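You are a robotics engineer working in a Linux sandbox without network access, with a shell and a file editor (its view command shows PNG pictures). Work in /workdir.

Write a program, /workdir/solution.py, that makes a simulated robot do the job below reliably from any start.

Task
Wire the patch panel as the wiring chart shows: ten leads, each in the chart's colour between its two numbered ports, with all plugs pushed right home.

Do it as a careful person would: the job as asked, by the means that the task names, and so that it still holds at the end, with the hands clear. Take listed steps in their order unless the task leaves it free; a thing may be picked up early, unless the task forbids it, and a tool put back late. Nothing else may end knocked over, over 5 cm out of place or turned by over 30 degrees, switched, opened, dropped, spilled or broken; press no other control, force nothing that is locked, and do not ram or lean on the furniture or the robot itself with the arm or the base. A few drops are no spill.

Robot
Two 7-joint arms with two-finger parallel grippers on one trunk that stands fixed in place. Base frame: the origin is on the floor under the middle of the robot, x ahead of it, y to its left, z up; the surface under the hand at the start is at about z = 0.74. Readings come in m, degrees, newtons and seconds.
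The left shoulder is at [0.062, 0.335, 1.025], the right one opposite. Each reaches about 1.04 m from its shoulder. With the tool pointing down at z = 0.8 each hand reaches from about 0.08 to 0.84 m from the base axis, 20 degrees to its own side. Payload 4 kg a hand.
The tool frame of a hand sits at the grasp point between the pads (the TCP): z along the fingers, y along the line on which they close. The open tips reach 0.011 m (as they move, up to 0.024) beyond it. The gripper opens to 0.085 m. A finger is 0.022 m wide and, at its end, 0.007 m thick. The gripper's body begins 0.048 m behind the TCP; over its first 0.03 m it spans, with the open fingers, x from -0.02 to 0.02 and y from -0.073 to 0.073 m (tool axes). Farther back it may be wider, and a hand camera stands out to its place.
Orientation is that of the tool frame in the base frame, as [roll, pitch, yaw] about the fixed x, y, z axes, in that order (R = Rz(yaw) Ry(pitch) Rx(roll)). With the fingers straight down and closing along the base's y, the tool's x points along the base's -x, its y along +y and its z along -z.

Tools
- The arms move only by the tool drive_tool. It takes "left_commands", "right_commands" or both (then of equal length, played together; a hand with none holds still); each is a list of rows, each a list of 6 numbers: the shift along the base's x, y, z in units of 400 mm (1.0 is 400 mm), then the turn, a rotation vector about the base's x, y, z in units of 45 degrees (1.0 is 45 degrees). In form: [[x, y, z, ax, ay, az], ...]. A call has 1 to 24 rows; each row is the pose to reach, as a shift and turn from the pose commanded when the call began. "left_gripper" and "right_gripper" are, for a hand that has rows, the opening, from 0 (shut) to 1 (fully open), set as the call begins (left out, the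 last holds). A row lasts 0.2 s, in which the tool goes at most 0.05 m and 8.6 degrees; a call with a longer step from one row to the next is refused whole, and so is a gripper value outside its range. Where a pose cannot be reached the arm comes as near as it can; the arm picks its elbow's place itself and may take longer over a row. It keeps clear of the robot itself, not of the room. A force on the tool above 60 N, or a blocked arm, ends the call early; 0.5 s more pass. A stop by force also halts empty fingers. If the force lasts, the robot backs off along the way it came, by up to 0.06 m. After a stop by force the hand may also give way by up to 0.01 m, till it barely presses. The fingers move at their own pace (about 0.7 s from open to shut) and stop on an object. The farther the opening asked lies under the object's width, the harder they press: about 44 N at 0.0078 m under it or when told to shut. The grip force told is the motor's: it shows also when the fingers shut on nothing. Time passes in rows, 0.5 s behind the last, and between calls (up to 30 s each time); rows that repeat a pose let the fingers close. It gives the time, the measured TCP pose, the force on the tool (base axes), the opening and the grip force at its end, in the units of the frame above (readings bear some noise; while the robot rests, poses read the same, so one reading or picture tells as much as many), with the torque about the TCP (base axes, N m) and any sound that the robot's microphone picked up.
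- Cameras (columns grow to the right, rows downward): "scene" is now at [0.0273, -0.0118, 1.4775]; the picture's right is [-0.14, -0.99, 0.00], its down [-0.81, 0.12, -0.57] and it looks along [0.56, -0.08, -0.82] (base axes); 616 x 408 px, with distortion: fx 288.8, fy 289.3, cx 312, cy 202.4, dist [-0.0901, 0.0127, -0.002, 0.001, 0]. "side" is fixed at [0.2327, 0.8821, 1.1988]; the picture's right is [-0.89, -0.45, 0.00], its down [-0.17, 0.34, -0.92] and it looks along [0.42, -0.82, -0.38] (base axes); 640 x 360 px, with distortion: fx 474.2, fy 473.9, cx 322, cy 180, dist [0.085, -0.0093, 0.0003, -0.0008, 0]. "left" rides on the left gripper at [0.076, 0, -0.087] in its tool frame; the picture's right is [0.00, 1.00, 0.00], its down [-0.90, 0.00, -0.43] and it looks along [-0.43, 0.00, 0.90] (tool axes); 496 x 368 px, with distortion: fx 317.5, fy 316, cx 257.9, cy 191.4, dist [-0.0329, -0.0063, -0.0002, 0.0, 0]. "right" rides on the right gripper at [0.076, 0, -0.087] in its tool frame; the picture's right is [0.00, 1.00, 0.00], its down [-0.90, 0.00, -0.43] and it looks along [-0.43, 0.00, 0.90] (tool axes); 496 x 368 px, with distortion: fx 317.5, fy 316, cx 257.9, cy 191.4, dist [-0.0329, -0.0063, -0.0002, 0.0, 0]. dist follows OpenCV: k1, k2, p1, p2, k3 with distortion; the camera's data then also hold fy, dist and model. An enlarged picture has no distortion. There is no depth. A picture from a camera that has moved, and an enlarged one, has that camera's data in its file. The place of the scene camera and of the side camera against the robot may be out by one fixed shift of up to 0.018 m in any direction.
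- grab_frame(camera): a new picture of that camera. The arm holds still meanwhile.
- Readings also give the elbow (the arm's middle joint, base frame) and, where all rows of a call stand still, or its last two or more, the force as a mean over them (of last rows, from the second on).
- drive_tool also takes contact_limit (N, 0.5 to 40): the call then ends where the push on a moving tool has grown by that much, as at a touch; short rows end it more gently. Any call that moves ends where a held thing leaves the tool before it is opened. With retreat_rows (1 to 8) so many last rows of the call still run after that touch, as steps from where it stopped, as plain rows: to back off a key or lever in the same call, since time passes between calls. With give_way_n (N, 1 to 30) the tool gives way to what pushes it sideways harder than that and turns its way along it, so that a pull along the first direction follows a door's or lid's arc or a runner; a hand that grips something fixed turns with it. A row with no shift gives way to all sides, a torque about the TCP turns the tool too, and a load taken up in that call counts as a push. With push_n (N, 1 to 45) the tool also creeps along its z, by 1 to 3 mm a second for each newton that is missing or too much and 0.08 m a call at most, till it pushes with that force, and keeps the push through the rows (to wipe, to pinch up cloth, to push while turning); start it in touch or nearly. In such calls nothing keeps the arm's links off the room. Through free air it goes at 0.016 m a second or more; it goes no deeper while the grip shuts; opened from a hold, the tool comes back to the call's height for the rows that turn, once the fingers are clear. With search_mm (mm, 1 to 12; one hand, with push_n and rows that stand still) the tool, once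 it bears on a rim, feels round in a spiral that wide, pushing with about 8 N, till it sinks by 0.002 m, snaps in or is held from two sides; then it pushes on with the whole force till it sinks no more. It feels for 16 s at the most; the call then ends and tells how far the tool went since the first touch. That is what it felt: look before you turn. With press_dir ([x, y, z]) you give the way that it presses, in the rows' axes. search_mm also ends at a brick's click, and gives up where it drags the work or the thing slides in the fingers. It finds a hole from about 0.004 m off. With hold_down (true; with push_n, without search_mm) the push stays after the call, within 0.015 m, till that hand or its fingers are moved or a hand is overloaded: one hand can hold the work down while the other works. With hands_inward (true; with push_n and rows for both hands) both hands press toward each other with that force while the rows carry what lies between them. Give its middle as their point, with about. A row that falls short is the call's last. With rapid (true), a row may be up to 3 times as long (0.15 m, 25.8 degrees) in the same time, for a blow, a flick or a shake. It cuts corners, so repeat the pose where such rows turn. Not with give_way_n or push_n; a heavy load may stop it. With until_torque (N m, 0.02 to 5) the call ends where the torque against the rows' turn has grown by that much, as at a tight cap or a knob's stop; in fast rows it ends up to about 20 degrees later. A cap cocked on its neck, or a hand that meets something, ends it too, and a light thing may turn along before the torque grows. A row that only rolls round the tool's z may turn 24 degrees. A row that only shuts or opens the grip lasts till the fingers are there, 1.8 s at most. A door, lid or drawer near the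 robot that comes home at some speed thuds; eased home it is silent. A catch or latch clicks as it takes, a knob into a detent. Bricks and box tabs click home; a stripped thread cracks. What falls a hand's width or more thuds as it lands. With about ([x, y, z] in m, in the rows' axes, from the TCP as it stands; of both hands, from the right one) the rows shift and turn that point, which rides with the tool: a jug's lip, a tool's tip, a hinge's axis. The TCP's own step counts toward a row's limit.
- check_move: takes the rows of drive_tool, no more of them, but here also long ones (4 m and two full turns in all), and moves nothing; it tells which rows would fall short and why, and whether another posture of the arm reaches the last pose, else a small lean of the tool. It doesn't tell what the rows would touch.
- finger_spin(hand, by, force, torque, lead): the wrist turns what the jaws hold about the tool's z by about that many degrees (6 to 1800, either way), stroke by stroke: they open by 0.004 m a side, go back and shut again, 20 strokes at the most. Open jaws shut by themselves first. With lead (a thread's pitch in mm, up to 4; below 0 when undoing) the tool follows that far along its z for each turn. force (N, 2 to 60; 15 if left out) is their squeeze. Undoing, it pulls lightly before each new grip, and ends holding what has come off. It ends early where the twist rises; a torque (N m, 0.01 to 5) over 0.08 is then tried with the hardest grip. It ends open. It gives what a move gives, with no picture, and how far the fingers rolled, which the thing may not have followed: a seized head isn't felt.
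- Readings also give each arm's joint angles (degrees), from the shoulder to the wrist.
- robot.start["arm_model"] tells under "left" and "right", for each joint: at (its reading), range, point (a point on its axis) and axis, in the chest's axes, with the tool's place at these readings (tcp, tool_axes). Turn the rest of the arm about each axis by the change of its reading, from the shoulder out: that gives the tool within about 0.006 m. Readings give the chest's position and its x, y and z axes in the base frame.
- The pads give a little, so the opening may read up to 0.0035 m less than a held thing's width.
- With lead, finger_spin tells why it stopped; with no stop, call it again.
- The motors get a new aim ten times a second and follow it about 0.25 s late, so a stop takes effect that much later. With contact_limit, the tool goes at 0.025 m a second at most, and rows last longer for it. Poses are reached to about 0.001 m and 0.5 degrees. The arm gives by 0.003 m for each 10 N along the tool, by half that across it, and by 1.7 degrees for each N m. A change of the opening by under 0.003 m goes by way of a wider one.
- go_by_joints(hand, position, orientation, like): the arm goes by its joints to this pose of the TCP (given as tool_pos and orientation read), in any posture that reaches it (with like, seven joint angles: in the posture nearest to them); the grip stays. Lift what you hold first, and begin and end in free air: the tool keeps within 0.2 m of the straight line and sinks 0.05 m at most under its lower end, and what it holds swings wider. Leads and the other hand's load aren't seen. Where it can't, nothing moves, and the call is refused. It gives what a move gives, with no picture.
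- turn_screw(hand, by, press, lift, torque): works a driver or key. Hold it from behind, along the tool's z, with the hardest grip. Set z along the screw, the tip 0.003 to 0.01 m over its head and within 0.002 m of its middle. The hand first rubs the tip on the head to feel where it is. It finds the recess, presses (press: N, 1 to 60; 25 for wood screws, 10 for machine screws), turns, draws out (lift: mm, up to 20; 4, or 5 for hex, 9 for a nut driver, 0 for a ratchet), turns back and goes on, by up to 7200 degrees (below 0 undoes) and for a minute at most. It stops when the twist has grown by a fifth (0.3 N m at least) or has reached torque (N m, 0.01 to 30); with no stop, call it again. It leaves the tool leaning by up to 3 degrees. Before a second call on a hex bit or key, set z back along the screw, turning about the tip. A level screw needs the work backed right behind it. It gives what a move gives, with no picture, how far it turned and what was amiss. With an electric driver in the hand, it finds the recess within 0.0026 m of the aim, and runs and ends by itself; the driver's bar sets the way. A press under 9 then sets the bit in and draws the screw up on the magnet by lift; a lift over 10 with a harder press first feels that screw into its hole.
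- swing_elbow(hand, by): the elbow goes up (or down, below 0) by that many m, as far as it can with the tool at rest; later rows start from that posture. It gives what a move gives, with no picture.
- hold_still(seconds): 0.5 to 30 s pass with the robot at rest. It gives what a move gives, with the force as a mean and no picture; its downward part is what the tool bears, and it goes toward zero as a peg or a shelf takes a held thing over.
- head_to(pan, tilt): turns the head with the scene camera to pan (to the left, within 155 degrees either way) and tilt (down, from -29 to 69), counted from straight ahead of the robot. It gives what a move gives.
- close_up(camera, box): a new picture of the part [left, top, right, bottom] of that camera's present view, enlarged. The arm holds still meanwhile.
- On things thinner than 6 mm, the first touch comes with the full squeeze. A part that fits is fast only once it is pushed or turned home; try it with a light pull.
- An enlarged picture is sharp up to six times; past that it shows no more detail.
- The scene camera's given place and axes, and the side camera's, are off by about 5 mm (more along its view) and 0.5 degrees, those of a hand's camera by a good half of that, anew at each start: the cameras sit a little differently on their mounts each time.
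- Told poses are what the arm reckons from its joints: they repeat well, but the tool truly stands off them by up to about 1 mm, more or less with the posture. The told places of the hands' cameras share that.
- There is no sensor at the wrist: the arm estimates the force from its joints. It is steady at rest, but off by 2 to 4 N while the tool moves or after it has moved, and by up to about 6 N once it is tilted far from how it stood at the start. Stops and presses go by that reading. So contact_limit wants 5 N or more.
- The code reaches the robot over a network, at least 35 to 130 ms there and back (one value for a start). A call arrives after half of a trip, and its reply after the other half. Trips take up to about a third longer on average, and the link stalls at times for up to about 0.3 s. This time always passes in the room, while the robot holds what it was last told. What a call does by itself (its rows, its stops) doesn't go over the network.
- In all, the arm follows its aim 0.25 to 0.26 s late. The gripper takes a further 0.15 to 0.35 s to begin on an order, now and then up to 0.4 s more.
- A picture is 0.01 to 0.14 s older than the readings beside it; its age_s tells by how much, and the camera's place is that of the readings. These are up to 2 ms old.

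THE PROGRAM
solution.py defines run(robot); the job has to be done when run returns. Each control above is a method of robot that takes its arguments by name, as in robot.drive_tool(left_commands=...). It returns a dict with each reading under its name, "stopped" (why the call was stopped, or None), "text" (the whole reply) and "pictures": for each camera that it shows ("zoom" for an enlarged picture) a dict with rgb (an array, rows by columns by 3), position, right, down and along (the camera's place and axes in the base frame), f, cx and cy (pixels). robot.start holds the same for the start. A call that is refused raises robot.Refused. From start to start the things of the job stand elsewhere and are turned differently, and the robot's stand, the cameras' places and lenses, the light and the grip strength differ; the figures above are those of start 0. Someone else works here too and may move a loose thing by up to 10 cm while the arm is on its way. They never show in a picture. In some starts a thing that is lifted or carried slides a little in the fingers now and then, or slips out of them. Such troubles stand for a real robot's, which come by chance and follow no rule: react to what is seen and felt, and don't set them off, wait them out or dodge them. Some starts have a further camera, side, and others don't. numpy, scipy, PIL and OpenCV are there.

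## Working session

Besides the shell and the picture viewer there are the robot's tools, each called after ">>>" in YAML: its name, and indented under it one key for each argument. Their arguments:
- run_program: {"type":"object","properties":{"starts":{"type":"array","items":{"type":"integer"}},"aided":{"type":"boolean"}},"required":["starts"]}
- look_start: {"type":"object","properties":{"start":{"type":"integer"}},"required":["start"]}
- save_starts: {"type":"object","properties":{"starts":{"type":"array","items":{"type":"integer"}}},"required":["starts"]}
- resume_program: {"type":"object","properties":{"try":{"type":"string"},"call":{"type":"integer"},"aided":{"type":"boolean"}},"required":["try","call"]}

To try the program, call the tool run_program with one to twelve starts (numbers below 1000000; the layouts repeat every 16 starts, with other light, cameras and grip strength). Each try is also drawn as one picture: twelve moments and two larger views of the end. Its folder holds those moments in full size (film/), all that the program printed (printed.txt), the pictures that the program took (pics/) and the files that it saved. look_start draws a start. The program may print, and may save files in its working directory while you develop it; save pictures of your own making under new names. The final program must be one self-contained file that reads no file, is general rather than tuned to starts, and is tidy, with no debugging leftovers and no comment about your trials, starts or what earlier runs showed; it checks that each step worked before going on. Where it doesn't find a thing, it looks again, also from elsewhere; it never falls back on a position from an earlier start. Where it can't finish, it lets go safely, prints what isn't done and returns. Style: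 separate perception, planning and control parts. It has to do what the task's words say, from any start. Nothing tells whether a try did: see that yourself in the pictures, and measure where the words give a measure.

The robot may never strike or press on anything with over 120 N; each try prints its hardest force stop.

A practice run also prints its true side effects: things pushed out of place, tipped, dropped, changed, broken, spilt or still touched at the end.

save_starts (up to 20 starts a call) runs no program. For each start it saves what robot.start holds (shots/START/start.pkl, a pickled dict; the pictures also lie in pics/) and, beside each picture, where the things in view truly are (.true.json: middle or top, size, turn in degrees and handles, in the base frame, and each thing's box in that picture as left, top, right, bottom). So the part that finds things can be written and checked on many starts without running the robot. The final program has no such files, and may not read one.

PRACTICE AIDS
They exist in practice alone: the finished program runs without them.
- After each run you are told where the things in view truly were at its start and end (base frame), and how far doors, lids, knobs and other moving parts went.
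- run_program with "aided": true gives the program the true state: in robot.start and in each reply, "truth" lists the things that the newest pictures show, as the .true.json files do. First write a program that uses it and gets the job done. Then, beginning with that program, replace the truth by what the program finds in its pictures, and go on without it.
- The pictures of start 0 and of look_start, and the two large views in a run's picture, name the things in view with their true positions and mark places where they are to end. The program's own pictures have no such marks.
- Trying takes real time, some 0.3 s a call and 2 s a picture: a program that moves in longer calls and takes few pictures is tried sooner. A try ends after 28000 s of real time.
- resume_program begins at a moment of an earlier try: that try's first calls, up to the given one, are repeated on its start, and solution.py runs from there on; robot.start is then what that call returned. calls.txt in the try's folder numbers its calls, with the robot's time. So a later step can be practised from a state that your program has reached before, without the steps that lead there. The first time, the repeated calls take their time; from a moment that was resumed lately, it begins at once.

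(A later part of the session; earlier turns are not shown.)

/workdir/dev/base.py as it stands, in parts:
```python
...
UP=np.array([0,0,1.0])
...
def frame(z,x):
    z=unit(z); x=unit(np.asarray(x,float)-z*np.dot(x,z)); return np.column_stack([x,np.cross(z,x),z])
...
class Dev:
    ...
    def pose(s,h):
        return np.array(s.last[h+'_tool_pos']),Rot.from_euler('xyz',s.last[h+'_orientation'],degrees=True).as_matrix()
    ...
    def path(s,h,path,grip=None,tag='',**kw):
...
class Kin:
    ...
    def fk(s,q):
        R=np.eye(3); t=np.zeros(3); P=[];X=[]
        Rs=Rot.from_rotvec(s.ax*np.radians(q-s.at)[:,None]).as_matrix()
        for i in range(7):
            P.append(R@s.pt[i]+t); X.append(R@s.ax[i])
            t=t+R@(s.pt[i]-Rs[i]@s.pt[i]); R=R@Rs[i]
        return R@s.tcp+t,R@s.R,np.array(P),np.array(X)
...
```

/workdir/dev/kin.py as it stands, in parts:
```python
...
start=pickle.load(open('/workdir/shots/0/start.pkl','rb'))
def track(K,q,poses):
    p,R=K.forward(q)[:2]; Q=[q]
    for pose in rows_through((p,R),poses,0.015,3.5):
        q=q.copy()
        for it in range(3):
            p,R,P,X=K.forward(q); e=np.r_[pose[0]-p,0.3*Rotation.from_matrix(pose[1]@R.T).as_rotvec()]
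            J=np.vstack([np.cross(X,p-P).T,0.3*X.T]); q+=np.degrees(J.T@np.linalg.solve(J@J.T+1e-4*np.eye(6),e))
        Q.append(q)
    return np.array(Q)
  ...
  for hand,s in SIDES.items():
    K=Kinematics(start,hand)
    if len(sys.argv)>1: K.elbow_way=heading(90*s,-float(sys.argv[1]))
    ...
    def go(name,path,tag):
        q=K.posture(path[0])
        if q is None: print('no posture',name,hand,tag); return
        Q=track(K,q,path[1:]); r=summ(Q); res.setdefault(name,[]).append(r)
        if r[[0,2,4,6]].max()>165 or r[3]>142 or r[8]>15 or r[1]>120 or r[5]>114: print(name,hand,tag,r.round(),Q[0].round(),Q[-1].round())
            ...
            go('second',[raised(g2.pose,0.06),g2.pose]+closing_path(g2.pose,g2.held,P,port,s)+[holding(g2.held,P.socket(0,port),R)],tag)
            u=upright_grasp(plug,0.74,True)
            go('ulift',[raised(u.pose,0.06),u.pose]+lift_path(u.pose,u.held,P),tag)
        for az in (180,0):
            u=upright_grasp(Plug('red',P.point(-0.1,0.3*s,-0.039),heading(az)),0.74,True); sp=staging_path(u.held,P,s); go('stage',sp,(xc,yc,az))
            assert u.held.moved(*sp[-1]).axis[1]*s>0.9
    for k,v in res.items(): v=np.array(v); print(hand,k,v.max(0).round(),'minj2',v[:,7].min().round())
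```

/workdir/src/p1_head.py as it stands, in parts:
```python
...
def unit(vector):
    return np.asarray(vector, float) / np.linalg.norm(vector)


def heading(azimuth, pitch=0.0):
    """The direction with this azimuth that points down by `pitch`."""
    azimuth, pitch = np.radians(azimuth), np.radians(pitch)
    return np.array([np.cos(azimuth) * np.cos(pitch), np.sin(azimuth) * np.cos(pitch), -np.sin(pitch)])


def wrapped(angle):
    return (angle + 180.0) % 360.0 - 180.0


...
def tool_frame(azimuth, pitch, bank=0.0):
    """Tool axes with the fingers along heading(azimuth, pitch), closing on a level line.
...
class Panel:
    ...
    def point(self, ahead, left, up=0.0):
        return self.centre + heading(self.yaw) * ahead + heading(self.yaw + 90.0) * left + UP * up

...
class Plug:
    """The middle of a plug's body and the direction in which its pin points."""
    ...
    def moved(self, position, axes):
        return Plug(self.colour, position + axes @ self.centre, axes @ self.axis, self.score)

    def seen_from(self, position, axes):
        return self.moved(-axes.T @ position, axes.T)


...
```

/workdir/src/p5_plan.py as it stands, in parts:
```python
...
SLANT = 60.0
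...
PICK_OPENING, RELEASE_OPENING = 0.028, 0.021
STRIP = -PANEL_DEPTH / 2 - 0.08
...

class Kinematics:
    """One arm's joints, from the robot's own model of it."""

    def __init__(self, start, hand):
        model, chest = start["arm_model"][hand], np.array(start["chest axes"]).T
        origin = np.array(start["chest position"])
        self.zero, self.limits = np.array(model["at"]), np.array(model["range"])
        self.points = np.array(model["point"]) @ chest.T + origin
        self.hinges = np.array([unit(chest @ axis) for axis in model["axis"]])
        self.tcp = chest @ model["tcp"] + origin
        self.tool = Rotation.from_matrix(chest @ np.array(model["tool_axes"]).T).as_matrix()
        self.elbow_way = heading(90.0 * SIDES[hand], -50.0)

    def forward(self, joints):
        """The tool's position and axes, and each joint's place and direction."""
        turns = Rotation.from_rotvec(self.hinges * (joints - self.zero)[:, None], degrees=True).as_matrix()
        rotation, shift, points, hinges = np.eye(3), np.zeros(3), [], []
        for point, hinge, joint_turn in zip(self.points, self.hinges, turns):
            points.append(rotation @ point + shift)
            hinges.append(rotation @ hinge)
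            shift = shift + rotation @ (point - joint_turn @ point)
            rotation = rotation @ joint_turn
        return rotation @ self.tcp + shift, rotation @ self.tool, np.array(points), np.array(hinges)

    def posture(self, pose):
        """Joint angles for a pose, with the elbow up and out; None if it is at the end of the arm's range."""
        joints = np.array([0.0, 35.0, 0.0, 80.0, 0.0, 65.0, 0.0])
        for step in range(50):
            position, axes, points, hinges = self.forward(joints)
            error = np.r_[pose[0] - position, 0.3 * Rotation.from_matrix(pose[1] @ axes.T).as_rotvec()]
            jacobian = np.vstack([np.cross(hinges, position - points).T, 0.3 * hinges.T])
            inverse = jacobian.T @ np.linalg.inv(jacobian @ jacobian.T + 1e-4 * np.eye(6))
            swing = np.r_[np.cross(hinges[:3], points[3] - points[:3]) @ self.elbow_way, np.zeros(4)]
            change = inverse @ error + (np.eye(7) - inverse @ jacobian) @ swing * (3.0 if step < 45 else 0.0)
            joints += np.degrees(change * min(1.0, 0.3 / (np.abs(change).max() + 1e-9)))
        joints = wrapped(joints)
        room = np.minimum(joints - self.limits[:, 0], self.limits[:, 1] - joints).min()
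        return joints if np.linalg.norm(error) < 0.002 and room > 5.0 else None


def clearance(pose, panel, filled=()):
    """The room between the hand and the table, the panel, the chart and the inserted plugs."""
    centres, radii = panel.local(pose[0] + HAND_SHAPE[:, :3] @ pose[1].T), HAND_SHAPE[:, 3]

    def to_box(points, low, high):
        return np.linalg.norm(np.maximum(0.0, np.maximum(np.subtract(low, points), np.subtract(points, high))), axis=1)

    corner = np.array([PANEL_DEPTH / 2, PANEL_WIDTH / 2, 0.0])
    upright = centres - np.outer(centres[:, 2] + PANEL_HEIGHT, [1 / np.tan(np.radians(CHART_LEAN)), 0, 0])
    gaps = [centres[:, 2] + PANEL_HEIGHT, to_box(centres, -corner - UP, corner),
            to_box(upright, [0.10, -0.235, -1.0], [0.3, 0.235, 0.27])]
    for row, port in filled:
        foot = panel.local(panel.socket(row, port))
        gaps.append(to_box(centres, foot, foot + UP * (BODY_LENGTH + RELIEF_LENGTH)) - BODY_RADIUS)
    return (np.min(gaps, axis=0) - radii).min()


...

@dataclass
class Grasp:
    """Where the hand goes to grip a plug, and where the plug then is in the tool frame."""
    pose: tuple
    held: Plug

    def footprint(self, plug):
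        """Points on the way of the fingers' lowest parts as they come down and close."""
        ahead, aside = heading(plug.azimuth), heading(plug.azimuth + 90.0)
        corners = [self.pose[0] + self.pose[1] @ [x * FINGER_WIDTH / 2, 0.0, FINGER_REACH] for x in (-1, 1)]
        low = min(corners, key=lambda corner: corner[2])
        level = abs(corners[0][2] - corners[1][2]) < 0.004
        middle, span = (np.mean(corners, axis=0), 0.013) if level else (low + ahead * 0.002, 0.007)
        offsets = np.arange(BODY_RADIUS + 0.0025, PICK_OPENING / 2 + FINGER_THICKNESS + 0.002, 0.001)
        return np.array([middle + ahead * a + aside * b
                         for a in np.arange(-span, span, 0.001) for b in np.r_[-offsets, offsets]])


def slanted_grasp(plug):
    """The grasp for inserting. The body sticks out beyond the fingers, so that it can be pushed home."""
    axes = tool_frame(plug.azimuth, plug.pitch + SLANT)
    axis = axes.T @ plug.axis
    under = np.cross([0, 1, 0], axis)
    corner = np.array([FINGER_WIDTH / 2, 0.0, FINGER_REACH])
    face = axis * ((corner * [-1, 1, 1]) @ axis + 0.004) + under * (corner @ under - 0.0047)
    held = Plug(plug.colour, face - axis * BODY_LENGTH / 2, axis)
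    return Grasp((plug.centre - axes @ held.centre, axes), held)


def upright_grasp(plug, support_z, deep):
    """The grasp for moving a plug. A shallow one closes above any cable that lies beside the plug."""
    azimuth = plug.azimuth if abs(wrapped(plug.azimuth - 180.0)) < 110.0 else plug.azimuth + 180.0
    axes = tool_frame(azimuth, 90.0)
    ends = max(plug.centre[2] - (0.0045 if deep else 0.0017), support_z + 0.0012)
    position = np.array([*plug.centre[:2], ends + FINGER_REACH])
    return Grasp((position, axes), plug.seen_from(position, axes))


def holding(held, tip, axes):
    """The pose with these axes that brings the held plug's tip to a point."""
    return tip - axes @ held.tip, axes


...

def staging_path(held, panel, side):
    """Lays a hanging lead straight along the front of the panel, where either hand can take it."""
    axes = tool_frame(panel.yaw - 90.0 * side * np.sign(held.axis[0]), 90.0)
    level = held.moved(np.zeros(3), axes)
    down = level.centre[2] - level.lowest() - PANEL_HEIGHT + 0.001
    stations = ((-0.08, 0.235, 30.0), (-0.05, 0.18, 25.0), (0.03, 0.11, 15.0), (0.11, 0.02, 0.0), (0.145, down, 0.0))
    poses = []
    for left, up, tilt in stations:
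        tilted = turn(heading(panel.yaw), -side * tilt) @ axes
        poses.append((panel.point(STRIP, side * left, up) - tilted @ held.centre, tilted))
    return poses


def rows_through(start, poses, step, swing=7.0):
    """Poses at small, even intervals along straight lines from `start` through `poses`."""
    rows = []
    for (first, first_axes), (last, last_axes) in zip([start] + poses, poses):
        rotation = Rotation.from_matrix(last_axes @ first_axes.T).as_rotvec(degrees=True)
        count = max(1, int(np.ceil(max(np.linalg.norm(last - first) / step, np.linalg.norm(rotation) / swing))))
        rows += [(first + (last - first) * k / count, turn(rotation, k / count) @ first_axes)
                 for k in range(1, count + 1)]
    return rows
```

```bash
cd /workdir; python3 - <<'E'
s=open('src/p5_plan.py').read()
a=s.index('class Kinematics'); b=s.index('def clearance')
old=s[a:b]
open('dev/fk.py','w').write(old.replace('class Kinematics','class FK'))
s=s[:a]+'''class Kinematics:
    """One arm as a shoulder, an elbow and a wrist, with the lengths of the robot's own model."""

    def __init__(self, start, hand):
        model = start["arm_model"][hand]
        shoulder, elbow, wrist, tcp = (np.array(point) for point in (*model["point"][1::2], model["tcp"]))
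        self.shoulder = np.array(start["chest position"]) + shoulder @ np.array(start["chest axes"])
        self.upper, self.fore, self.hand = (np.linalg.norm(link) for link in (elbow - shoulder, wrist - elbow, tcp - wrist))
        self.limits = np.array(model["range"])
        self.elbow_way = heading(90.0 * SIDES[hand], -35.0)

    def posture(self, pose):
        """Joint angles for a pose, with the elbow out and up; None if that is near a joint's limit."""
        def angle(first, second, about):
            return np.degrees(np.arctan2(np.cross(first, second) @ about, first @ second))

        fingers = pose[1][:, 2]
        reach = pose[0] - fingers * self.hand - self.shoulder
        distance, line = np.linalg.norm(reach), unit(reach)
        along = (self.upper ** 2 - self.fore ** 2 + distance ** 2) / (2 * distance)
        if distance > self.upper + self.fore - 0.015 or along >= self.upper:
            return None
        elbow = line * along + unit(self.elbow_way - line * (self.elbow_way @ line)) * np.sqrt(self.upper ** 2 - along ** 2)
        upper, fore = unit(elbow), unit(reach - elbow)
        lift, bend, nod = unit(np.cross(UP, upper)), unit(np.cross(upper, fore)), unit(np.cross(fore, fingers))
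        joints = np.array([angle(heading(90.0), lift, -UP), angle(UP, upper, lift), angle(lift, bend, upper),
                           angle(upper, fore, bend), angle(bend, nod, fore), angle(fore, fingers, nod),
                           angle(nod, -pose[1][:, 1], fingers)])
        if abs(joints[4]) > 120.0:
            joints[4:] = wrapped(joints[4:] * [1, -1, 1] + [180.0, 0.0, 180.0])
        room = np.minimum(joints - self.limits[:, 0], self.limits[:, 1] - joints).min()
        return joints if room > 4.0 else None


'''+s[b:]
open('src/p5_plan.py','w').write(s)
s=open('dev/kin.py').read()
s=s.replace("def track(K,q,poses):","exec(open('/workdir/dev/fk.py').read())\ndef track(K,q,poses):")
s=s.replace("K=Kinematics(start,hand)","K=Kinematics(start,hand); F=FK(start,hand)")
s=s.replace("Q=track(K,q,path[1:]);","assert np.linalg.norm(F.forward(q)[0]-path[0][0])<0.03,(q,F.forward(q)[0],path[0][0]); Q=track(F,q,path);")
open('dev/kin.py','w').write(s)
E
for e in 50 35 20; do echo == $e; python3 dev/kin.py $e | cut -c1-190; done
```

```text
== 50
lay left (0.477, -0.07, 7, (-0.19, 0.25, 180)) [ 38.  62.  75. 140. 103.  88. 196.   1.  14.] [ 14.  23. -55.  83.  19.  88.   1.] [  -8.   62.  -40.  108. -103.   23.  173.]
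lay left (0.477, -0.07, 7, (-0.08, 0.3, 200)) [ 38.  62.  75. 140. 103.  88. 196.   1.  14.] [ 14.  23. -55.  83.  19.  88.   1.] [  -8.   62.  -40.  108. -103.   23.  173.]
no posture ulift left (0.477, -0.07, 2, (-0.19, 0.42, 195))
stage left (0.477, -0.07, 0) [ 27.  39.  55. 122.  36.  42. 169.  24.   3.] [  13.   24.  -55.   97.    8.   42. -155.] [  27.   39.  -25.  122.   36.   27. -169.]
left lift [ 90.  81. 112. 133.  70. 109.  60.  38.   8.] minj2 8.0
left lay [ 96. 112. 132. 140. 103. 101. 196.  40.  14.] minj2 1.0
left second [ 88. 104.  97. 134.  89.  73.  81.  54.  10.] minj2 36.0
left ulift [ 93.  64. 111. 140.  79.  95. 106.  40.   6.] minj2 17.0
left stage [ 67.  48. 112. 140.  70.  60. 169.  38.   5.] minj2 24.0
== 35
second left (0.477, -0.07, 7, (-0.19, 0.25, 180)) [ 29.  53.  60. 127.  88.  59.  74.  34.  29.] [ 27.  46. -47.  94.  37.  59. -71.] [  8.  53. -20. 125.  57. -45.   6.]
second left (0.477, -0.07, 7, (-0.08, 0.3, 200)) [ 29.  53.  60. 127.  88.  59.  74.  34.  29.] [ 27.  46. -47.  94.  37.  59. -71.] [  8.  53. -20. 125.  57. -45.   6.]
no posture ulift left (0.477, -0.07, 2, (-0.19, 0.42, 195))
stage left (0.477, -0.07, 0) [ 21.  41.  66. 122.  46.  44. 179.  28.   2.] [   7.   28.  -66.   97.   19.   44. -165.] [  21.   41.  -34.  122.   46.   31. -179.]
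lay left (0.477, 0.2, 7, (-0.19, 0.25, 180)) [ 75. 120. 139. 125.  79.  97.  51.  37.   4.] [ -60.   37. -118.  107.   33.   97.    8.] [ -55.  120. -115.  107.   79.   71.   37.]
lay left (0.477, 0.2, 7, (-0.08, 0.3, 200)) [ 75. 120. 139. 125.  79.  97.  51.  37.   4.] [ -60.   37. -118.  107.   33.   97.    8.] [ -55.  120. -115.  107.   79.   71.   37.]
stage left (0.477, 0.2, 0) [ 61.  45. 115. 140.  77.  55. 167.  38.   4.] [ -61.   40. -115.  120.   21.   55. -151.] [ -42.   45.  -55.  140.   77.   37. -167.]
left lift [ 96.  84. 116. 133.  77. 112.  73.  46.   6.] minj2 26.0
left lay [ 88. 120. 139. 140.  86. 110.  95.  51.   5.] minj2 18.0
left second [ 86. 112. 106. 134. 117.  80.  81.  59.  29.] minj2 34.0
left ulift [ 99.  71. 114. 140.  82. 101. 113.  48.   5.] minj2 31.0
left stage [ 61.  54. 115. 140.  77.  63. 179.  44.   4.] minj2 28.0
== 20
lay left (0.477, -0.07, 1, (-0.08, 0.48, 160)) [ 64. 122. 140. 133.  89.  97.  38.  37.   4.] [ -41.   37. -112.  103.   33.   97.   -5.] [ -45.  122. -116.  111.   89.   68.   26.]
no posture ulift left (0.477, -0.07, 2, (-0.19, 0.42, 195))
no posture stage left (0.477, -0.07, 0)
lay left (0.477, 0.2, 7, (-0.19, 0.25, 180)) [ 69. 127. 147. 125.  84. 102.  46.  43.   4.] [ -54.   43. -121.  107.   36.  102.    0.] [ -50.  127. -126.  107.   84.   81.   35.]
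lay left (0.477, 0.2, 7, (-0.08, 0.3, 200)) [ 69. 127. 147. 125.  84. 102.  46.  43.   4.] [ -54.   43. -121.  107.   36.  102.    0.] [ -50.  127. -126.  107.   84.   81.   35.]
no posture lay left (0.477, 0.2, 1, (-0.08, 0.48, 160))
no posture lay left (0.477, 0.2, 2, (-0.19, 0.42, 195))
no posture lay left (0.477, 0.2, 3, (-0.16, 0.14, 90))
stage left (0.477, 0.2, 0) [ 57.  55. 119. 140.  80.  59. 172.  46.   3.] [ -56.   46. -119.  120.   30.   59. -162.] [ -48.   55.  -68.  140.   80.   50. -172.]
no posture lift left (0.637, -0.07, 1, (-0.08, 0.48, 160))
no posture lift left (0.637, 0.2, 7, (-0.08, 0.3, 200))
no posture lift left (0.637, 0.2, 1, (-0.08, 0.48, 160))
no posture lay left (0.637, 0.2, 1, (-0.08, 0.48, 160))
no posture lift left (0.637, 0.2, 2, (-0.19, 0.42, 195))
no posture lay left (0.637, 0.2, 2, (-0.19, 0.42, 195))
left lift [ 95.  82. 123. 133.  83. 111.  85.  53.   4.] minj2 36.0
left lay [ 69. 127. 147. 140.  92. 112.  81.  53.   7.] minj2 27.0
left second [ 82. 119. 115. 134. 142.  89.  88.  67.   7.] minj2 52.0
left ulift [100.  79. 118. 140.  82. 108. 117.  55.   4.] minj2 38.0
left stage [ 57.  62. 119. 140.  80.  68. 172.  52.   3.] minj2 33.0Traceback (most recent call last):
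  File "/workdir/dev/kin.py", line 31, in <module>
    go('lay',laying_path(g.held,P,port,s)+[holding(g.held,P.socket(1,port),R)],tag)
    ~~^^^^^^^^^^^^^^^^^^^^^^^^^^^^^^^^^^^^^^^^^^^^^^^^^^^^^^^^^^^^^^^^^^^^^^^^^^^^^
  File "/workdir/dev/kin.py", line 22, in go
    assert np.linalg.norm(F.forward(q)[0]-path[0][0])<0.03,(q,F.forward(q)[0],path[0][0]); Q=track(F,q,path); r=summ(Q); res.setdefault(name,[]).append(r)
           ^^^^^^^^^^^^^^^^^^^^^^^^^^^^^^^^^^^^^^^^^^^^^^^
AssertionError: (array([ 51.4716,  25.7121, 106.7775, 103.9183, -25.5701,  89.4565, -10.4206]), array([ 0.3424, -0.4326,  1.0605]), array([ 0.3261, -0.233 ,  1.0658]))
Traceback (most recent call last):
  File "/workdir/dev/kin.py", line 31, in <module>
    go('lay',laying_path(g.held,P,port,s)+[holding(g.held,P.socket(1,port),R)],tag)
    ~~^^^^^^^^^^^^^^^^^^^^^^^^^^^^^^^^^^^^^^^^^^^^^^^^^^^^^^^^^^^^^^^^^^^^^^^^^^^^^
  File "/workdir/dev/kin.py", line 22, in go
    assert np.linalg.norm(F.forward(q)[0]-path[0][0])<0.03,(q,F.forward(q)[0],path[0][0]); Q=track(F,q,path); r=summ(Q); res.setdefault(name,[]).append(r)
           ^^^^^^^^^^^^^^^^^^^^^^^^^^^^^^^^^^^^^^^^^^^^^^^
AssertionError: (array([ 47.162 ,  31.8956, 110.3799, 103.9183, -29.9353,  93.5264,  -2.6965]), array([ 0.3423, -0.4352,  1.0595]), array([ 0.3261, -0.233 ,  1.0658]))
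Traceback (most recent call last):
  File "/workdir/dev/kin.py", line 30, in <module>
    go('lift',[raised(g.pose,0.06),g.pose]+lift_path(g.pose,g.held,P),tag)
    ~~^^^^^^^^^^^^^^^^^^^^^^^^^^^^^^^^^^^^^^^^^^^^^^^^^^^^^^^^^^^^^^^^^^^^
  File "/workdir/dev/kin.py", line 22, in go
    assert np.linalg.norm(F.forward(q)[0]-path[0][0])<0.03,(q,F.forward(q)[0],path[0][0]); Q=track(F,q,path); r=summ(Q); res.setdefault(name,[]).append(r)
           ^^^^^^^^^^^^^^^^^^^^^^^^^^^^^^^^^^^^^^^^^^^^^^^
AssertionError: (array([ 43.4845,  68.6409,  83.0585, 116.6235, -45.4265,  86.5444,  64.9101]), array([ 0.3061, -0.3488,  0.8153]), array([ 0.2983, -0.32  ,  0.8272]))
```

```bash
cd /workdir; python3 - <<'E'
import pickle,numpy as np
for k in (0,5,9):
  s=pickle.load(open(f'shots/{k}/start.pkl','rb'))
  for h in('left','right'):
    m=s['arm_model'][h]; P=np.array(m['point']);X=np.array(m['axis'])
    u=lambda v:v/np.linalg.norm(v)
    print(k,h,m['at'],X[0],round(X[2]@u(P[3]-P[1]),2),round(X[4]@u(P[5]-P[3]),2),round(X[6]@u(m['tcp']-P[5]),2),s['chest position'],P[1])
E
```

```text
0 left [25.52, 38.17, -15.26, 46.81, 9.41, 95.95, 143.33] [ 0.  0. -1.] 1.0 1.0 1.0 [-0.0, -0.0001, 1.0249] [0.0623 0.3348 0.    ]
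0 right [32.2, 29.79, 61.43, 85.36, -26.28, 80.37, -149.79] [0. 0. 1.] -1.0 -1.0 -1.0 [-0.0, -0.0001, 1.0249] [ 0.0629 -0.3345  0.    ]
5 left [-6.36, 14.38, -36.98, 87.2, 8.71, 81.31, 148.87] [ 0.  0. -1.] 1.0 1.0 1.0 [0.0002, -0.0, 1.0248] [0.0594 0.3353 0.    ]
5 right [-42.6, 30.66, -80.1, 83.63, 30.18, 90.45, 144.28] [0. 0. 1.] -1.0 -1.0 -1.0 [0.0002, -0.0, 1.0248] [ 0.0564 -0.334   0.    ]
9 left [4.73, 29.07, -27.25, 75.26, 13.17, 78.69, 148.45] [ 0.  0. -1.] 1.0 1.0 1.0 [0.0001, -0.0001, 1.0245] [0.0604 0.3354 0.    ]
9 right [-37.51, 39.32, -67.18, 82.75, 36.21, 81.55, 149.91] [0. 0. 1.] -1.0 -1.0 -1.0 [0.0001, -0.0001, 1.0245] [ 0.0567 -0.3343  0.    ]
```

```bash
cd /workdir; python3 - <<'E'
s=open('src/p5_plan.py').read()
s=s.replace("""        self.elbow_way = heading(90.0 * SIDES[hand], -35.0)
""","""        self.side = SIDES[hand]
""")
s=s.replace('''    def posture(self, pose):
        """Joint angles for a pose, with the elbow out and up; None if that is near a joint's limit."""
''','''    def posture(self, pose):
        """Joint angles for a pose that keep clear of limits and of an upright upper arm; None if none do."""
        for elevation in (48.0, 40.0, 32.0, 58.0, 24.0, 70.0):
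            joints = self.solve(pose, heading(90.0 * self.side, -elevation))
            if joints is not None and joints[1] > 30.0:
                return joints
        return None

    def solve(self, pose, elbow_way):
''')
s=s.replace("self.elbow_way","elbow_way")
s=s.replace("        room = np.minimum(joints - self.limits[:, 0]","        joints[::2] *= self.side\n        room = np.minimum(joints - self.limits[:, 0]")
open('src/p5_plan.py','w').write(s)
E
python3 dev/kin.py | cut -c1-190
```

```text
no posture lay left (0.477, -0.07, 7, (-0.19, 0.25, 180))
no posture lay left (0.477, -0.07, 7, (-0.08, 0.3, 200))
no posture ulift left (0.477, -0.07, 2, (-0.19, 0.42, 195))
no posture stage left (0.477, -0.07, 0)
left lift [ 91.  82. 112. 133.  71. 109.  62.  39.   7.] minj2 10.0
left second [ 87. 105.  99. 134.  89.  74.  80.  54.  10.] minj2 36.0
left ulift [ 94.  65. 111. 140.  80.  96. 108.  41.   5.] minj2 19.0
left lay [ 95. 117. 135. 138.  90. 102. 103.  42.   4.] minj2 29.0
left stage [ 66.  49. 112. 140.  71.  60. 160.  38.   5.] minj2 31.0
no posture ulift right (0.477, -0.07, 8, (-0.19, 0.25, 180))
stage right (0.477, -0.07, 0) [ 32.  41.  99. 136.  67.  46. 183.  31.   4.] [ -32.   31.  -99.  112.   23.   46. -163.] [  -8.   41.  -44.  136.   67.   29. -183.]
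no posture lay right (0.477, 0.2, 12, (-0.08, 0.48, 160))
no posture lay right (0.477, 0.2, 12, (-0.19, 0.42, 195))
no posture lay right (0.477, 0.2, 10, (-0.16, 0.14, 90))
right lift [ 89.  75.  95. 126.  59. 108.  74.  49.   7.] minj2 11.0
right lay [ 85. 118. 136. 136.  84. 103.  88.  36.   6.] minj2 16.0
right second [ 76. 104.  97. 134.  76.  75.  72.  56.   7.] minj2 36.0
right ulift [ 92.  61. 100. 141.  78. 103. 122.  48.   6.] minj2 19.0
right stage [ 46.  54.  99. 136.  67.  64. 183.  48.   4.] minj2 31.0
```

```bash
cd /workdir; python3 - <<'E'
s=open('src/p5_plan.py').read()
s=s.replace('''        """Joint angles for a pose that keep clear of limits and of an upright upper arm; None if none do."""
        for elevation in (48.0, 40.0, 32.0, 58.0, 24.0, 70.0):
            joints = self.solve(pose, heading(90.0 * self.side, -elevation))
            if joints is not None and joints[1] > 30.0:
                return joints
        return None
''','''        """Joint angles for a pose, clear of their limits and with the upper arm not upright; None if there are none."""
        options = [self.solve(pose, heading(90.0 * self.side, -up)) for up in (48.0, 40.0, 32.0, 58.0, 24.0, 70.0)]
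        return max((joints for joints in options if joints is not None), key=lambda q: min(q[1], 30.0), default=None)
''')
a=s.index('@dataclass\nclass Grasp'); b=s.index('def holding')
s=s[:a]+'''@dataclass
class Grasp:
    """A plug, the pose in which the hand grips it, and where the plug then is in the tool frame."""
    plug: Plug
    pose: tuple

    @property
    def held(self):
        return self.plug.seen_from(*self.pose)

    def footprint(self):
        """Points that the lowest parts of the fingers sweep as they come down and close."""
        position, axes = self.pose
        edge = np.array([position + axes @ [x, 0.0, FINGER_REACH] for x in np.linspace(-0.5, 0.5, 23) * FINGER_WIDTH])
        edge = edge[edge[:, 2] < edge[:, 2].min() + 0.0045]
        ahead, aside = heading(self.plug.azimuth), heading(self.plug.azimuth + 90.0)
        span = (edge - edge[0]) @ ahead
        offsets = np.arange(BODY_RADIUS + 0.0025, PICK_OPENING / 2 + FINGER_THICKNESS + 0.002, 0.001)
        points = np.array([edge[0] + ahead * a + aside * b for b in np.r_[-offsets, offsets]
                           for a in np.arange(span.min() - 0.003, span.max() + 0.003, 0.001)])
        points[:, 2] = edge[:, 2].min()
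        return points


def plugging_grasp(plug):
    """The grasp for inserting. The body sticks out beyond the fingers, so that it can be pushed home."""
    axes = tool_frame(plug.azimuth, plug.pitch + SLANT)
    axis = axes.T @ plug.axis
    under = np.cross([0, 1, 0], axis)
    corner = np.array([FINGER_WIDTH / 2, 0.0, FINGER_REACH])
    face = axis * ((corner * [-1, 1, 1]) @ axis + 0.004) + under * (corner @ under - 0.0047)
    return Grasp(plug, (plug.face - axes @ face, axes))


def moving_grasps(plug, depth):
    """Grasps for shifting a plug, the steepest first. The fingers end `depth` below the plug's middle."""
    azimuth = plug.azimuth + (0.0 if abs(wrapped(plug.azimuth - 180.0)) < 110.0 else 180.0)
    grasps = []
    for pitch in (90.0, 78.0, 102.0, 66.0, 114.0):
        axes = tool_frame(azimuth, pitch)
        lowest = axes @ [np.sign(90.0 - pitch) * FINGER_WIDTH / 2, 0.0, FINGER_REACH]
        back = heading(azimuth) * np.sign(90.0 - pitch) * 0.004
        grasps.append(Grasp(plug, (plug.centre - back - UP * depth - lowest, axes)))
    return grasps


def shifted_plugs(plug):
    """Places near a plug to which it can be drawn without pushing its cable, the nearest first."""
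    ahead, aside = heading(plug.azimuth), heading(plug.azimuth + 90.0)
    shifts = [(a, b) for a in np.arange(0.0, 0.11, 0.01) for b in np.arange(-0.07, 0.071, 0.01) if np.hypot(a, b) > 0.015]
    return [Plug(plug.colour, plug.centre + ahead * a + aside * b, plug.axis)
            for a, b in sorted(shifts, key=lambda shift: np.hypot(*shift))]


'''+s[b:]
a=s.index('def staging_path'); b=s.index('def rows_through')
s=s[:a]+'''def staging_path(held, panel, side):
    """Lays a hanging lead straight along the front of the panel, where either hand can take it."""
    facing = -np.sign(held.axis[0])
    final = facing * (np.degrees(np.arctan2(-held.axis[0], held.axis[2])) - 90.0 * facing)
    stations = ((-0.08, 0.235, 30.0), (-0.05, 0.18, 25.0), (0.03, 0.11, 12.0 + final / 2), (0.11, 0.02, final),
                (0.145, BODY_RADIUS - PANEL_HEIGHT + 0.004, final))
    poses = []
    for left, up, lean in stations:
        axes = tool_frame(panel.yaw + 90.0 * side * facing, 90.0 + lean * facing)
        poses.append((panel.point(STRIP, side * left, up) - axes @ held.centre, axes))
    return poses


'''+s[b:]
open('src/p5_plan.py','w').write(s)
s=open('dev/kin.py').read()
s=s.replace("slanted_grasp","plugging_grasp").replace("upright_grasp(plug,0.74,True)","next(m for m in moving_grasps(plug,0.002) if K.posture(m.pose) is not None)")
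s=s.replace("for az in (180,0):","for az,k in ((180,0),(0,0),(180,3),(0,4)):").replace("upright_grasp(Plug('red',P.point(-0.1,0.3*s,-0.039),heading(az)),0.74,True)","moving_grasps(Plug('red',P.point(-0.1,0.3*s,-0.039),heading(az)),0.004)[k]")
s=s.replace("axis[1]*s>0.9","axis[1]*s>0.999,(az,k,u.held.moved(*sp[-1]).axis)").replace("(xc,yc,az))","(xc,yc,az,k))")
open('dev/kin.py','w').write(s)
E
python3 dev/kin.py | cut -c1-190
```

```text
stage left (0.477, -0.07, 0, 0) [ 19.  42.  68. 121.  48.  46. 181.  29.   2.] [   6.   29.  -68.   97.   21.   44. -166.] [  19.   42.  -37.  121.   48.   32. -181.]
stage left (0.477, -0.07, 0, 4) [ 35.  52.  69. 102.  43.  75. 184.  29.   3.] [   5.   29.  -69.   97.   21.   44. -166.] [  33.   52.  -37.  102.   43.   66. -184.]
stage left (0.477, 0.2, 0, 4) [ 67.  43. 113. 137.  70.  57. 186.  23.   5.] [ -67.   33. -113.  120.   11.   52. -138.] [  -4.   43.  -39.  137.   70.   50. -186.]
left lift [ 91.  82. 112. 133.  71. 109.  62.  39.   7.] minj2 10.0
left lay [ 95. 117. 135. 140.  90. 102. 103.  42.   6.] minj2 25.0
left second [ 87. 105.  99. 134.  89.  74.  80.  54.  10.] minj2 36.0
left ulift [ 94.  65. 113. 139.  78.  96. 107.  41.   5.] minj2 19.0
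left stage [ 67.  57. 113. 140.  70.  80. 186.  38.   5.] minj2 23.0
stage right (0.477, -0.07, 0, 0) [ 32.  40.  99. 136.  66.  46. 182.  31.   4.] [ -32.   31.  -99.  112.   23.   46. -162.] [  -8.   40.  -45.  136.   66.   30. -182.]
stage right (0.477, -0.07, 0, 4) [ 34.  49. 100. 123.  57.  68. 190.  31.   3.] [ -34.   32. -100.  113.   23.   46. -162.] [  13.   49.  -44.  123.   57.   59. -190.]
stage right (0.477, 0.2, 0, 4) [ 57.  56.  33.  81.  23.  83. 169.  33.   3.] [  41.   33.  -33.   76.    7.   48. -159.] [  55.   56.  -16.   77.   23.   72. -169.]
right lift [ 89.  75.  95. 126.  59. 108.  74.  49.   7.] minj2 11.0
right lay [ 85. 118. 136. 140.  92. 103.  88.  36.   6.] minj2 16.0
right second [ 76. 104.  97. 134.  76.  75.  72.  56.   7.] minj2 36.0
right ulift [ 92.  61. 101. 136.  76. 104. 103.  48.   5.] minj2 19.0
right stage [ 57.  68. 100. 136.  66.  96. 190.  48.   4.] minj2 31.0
```

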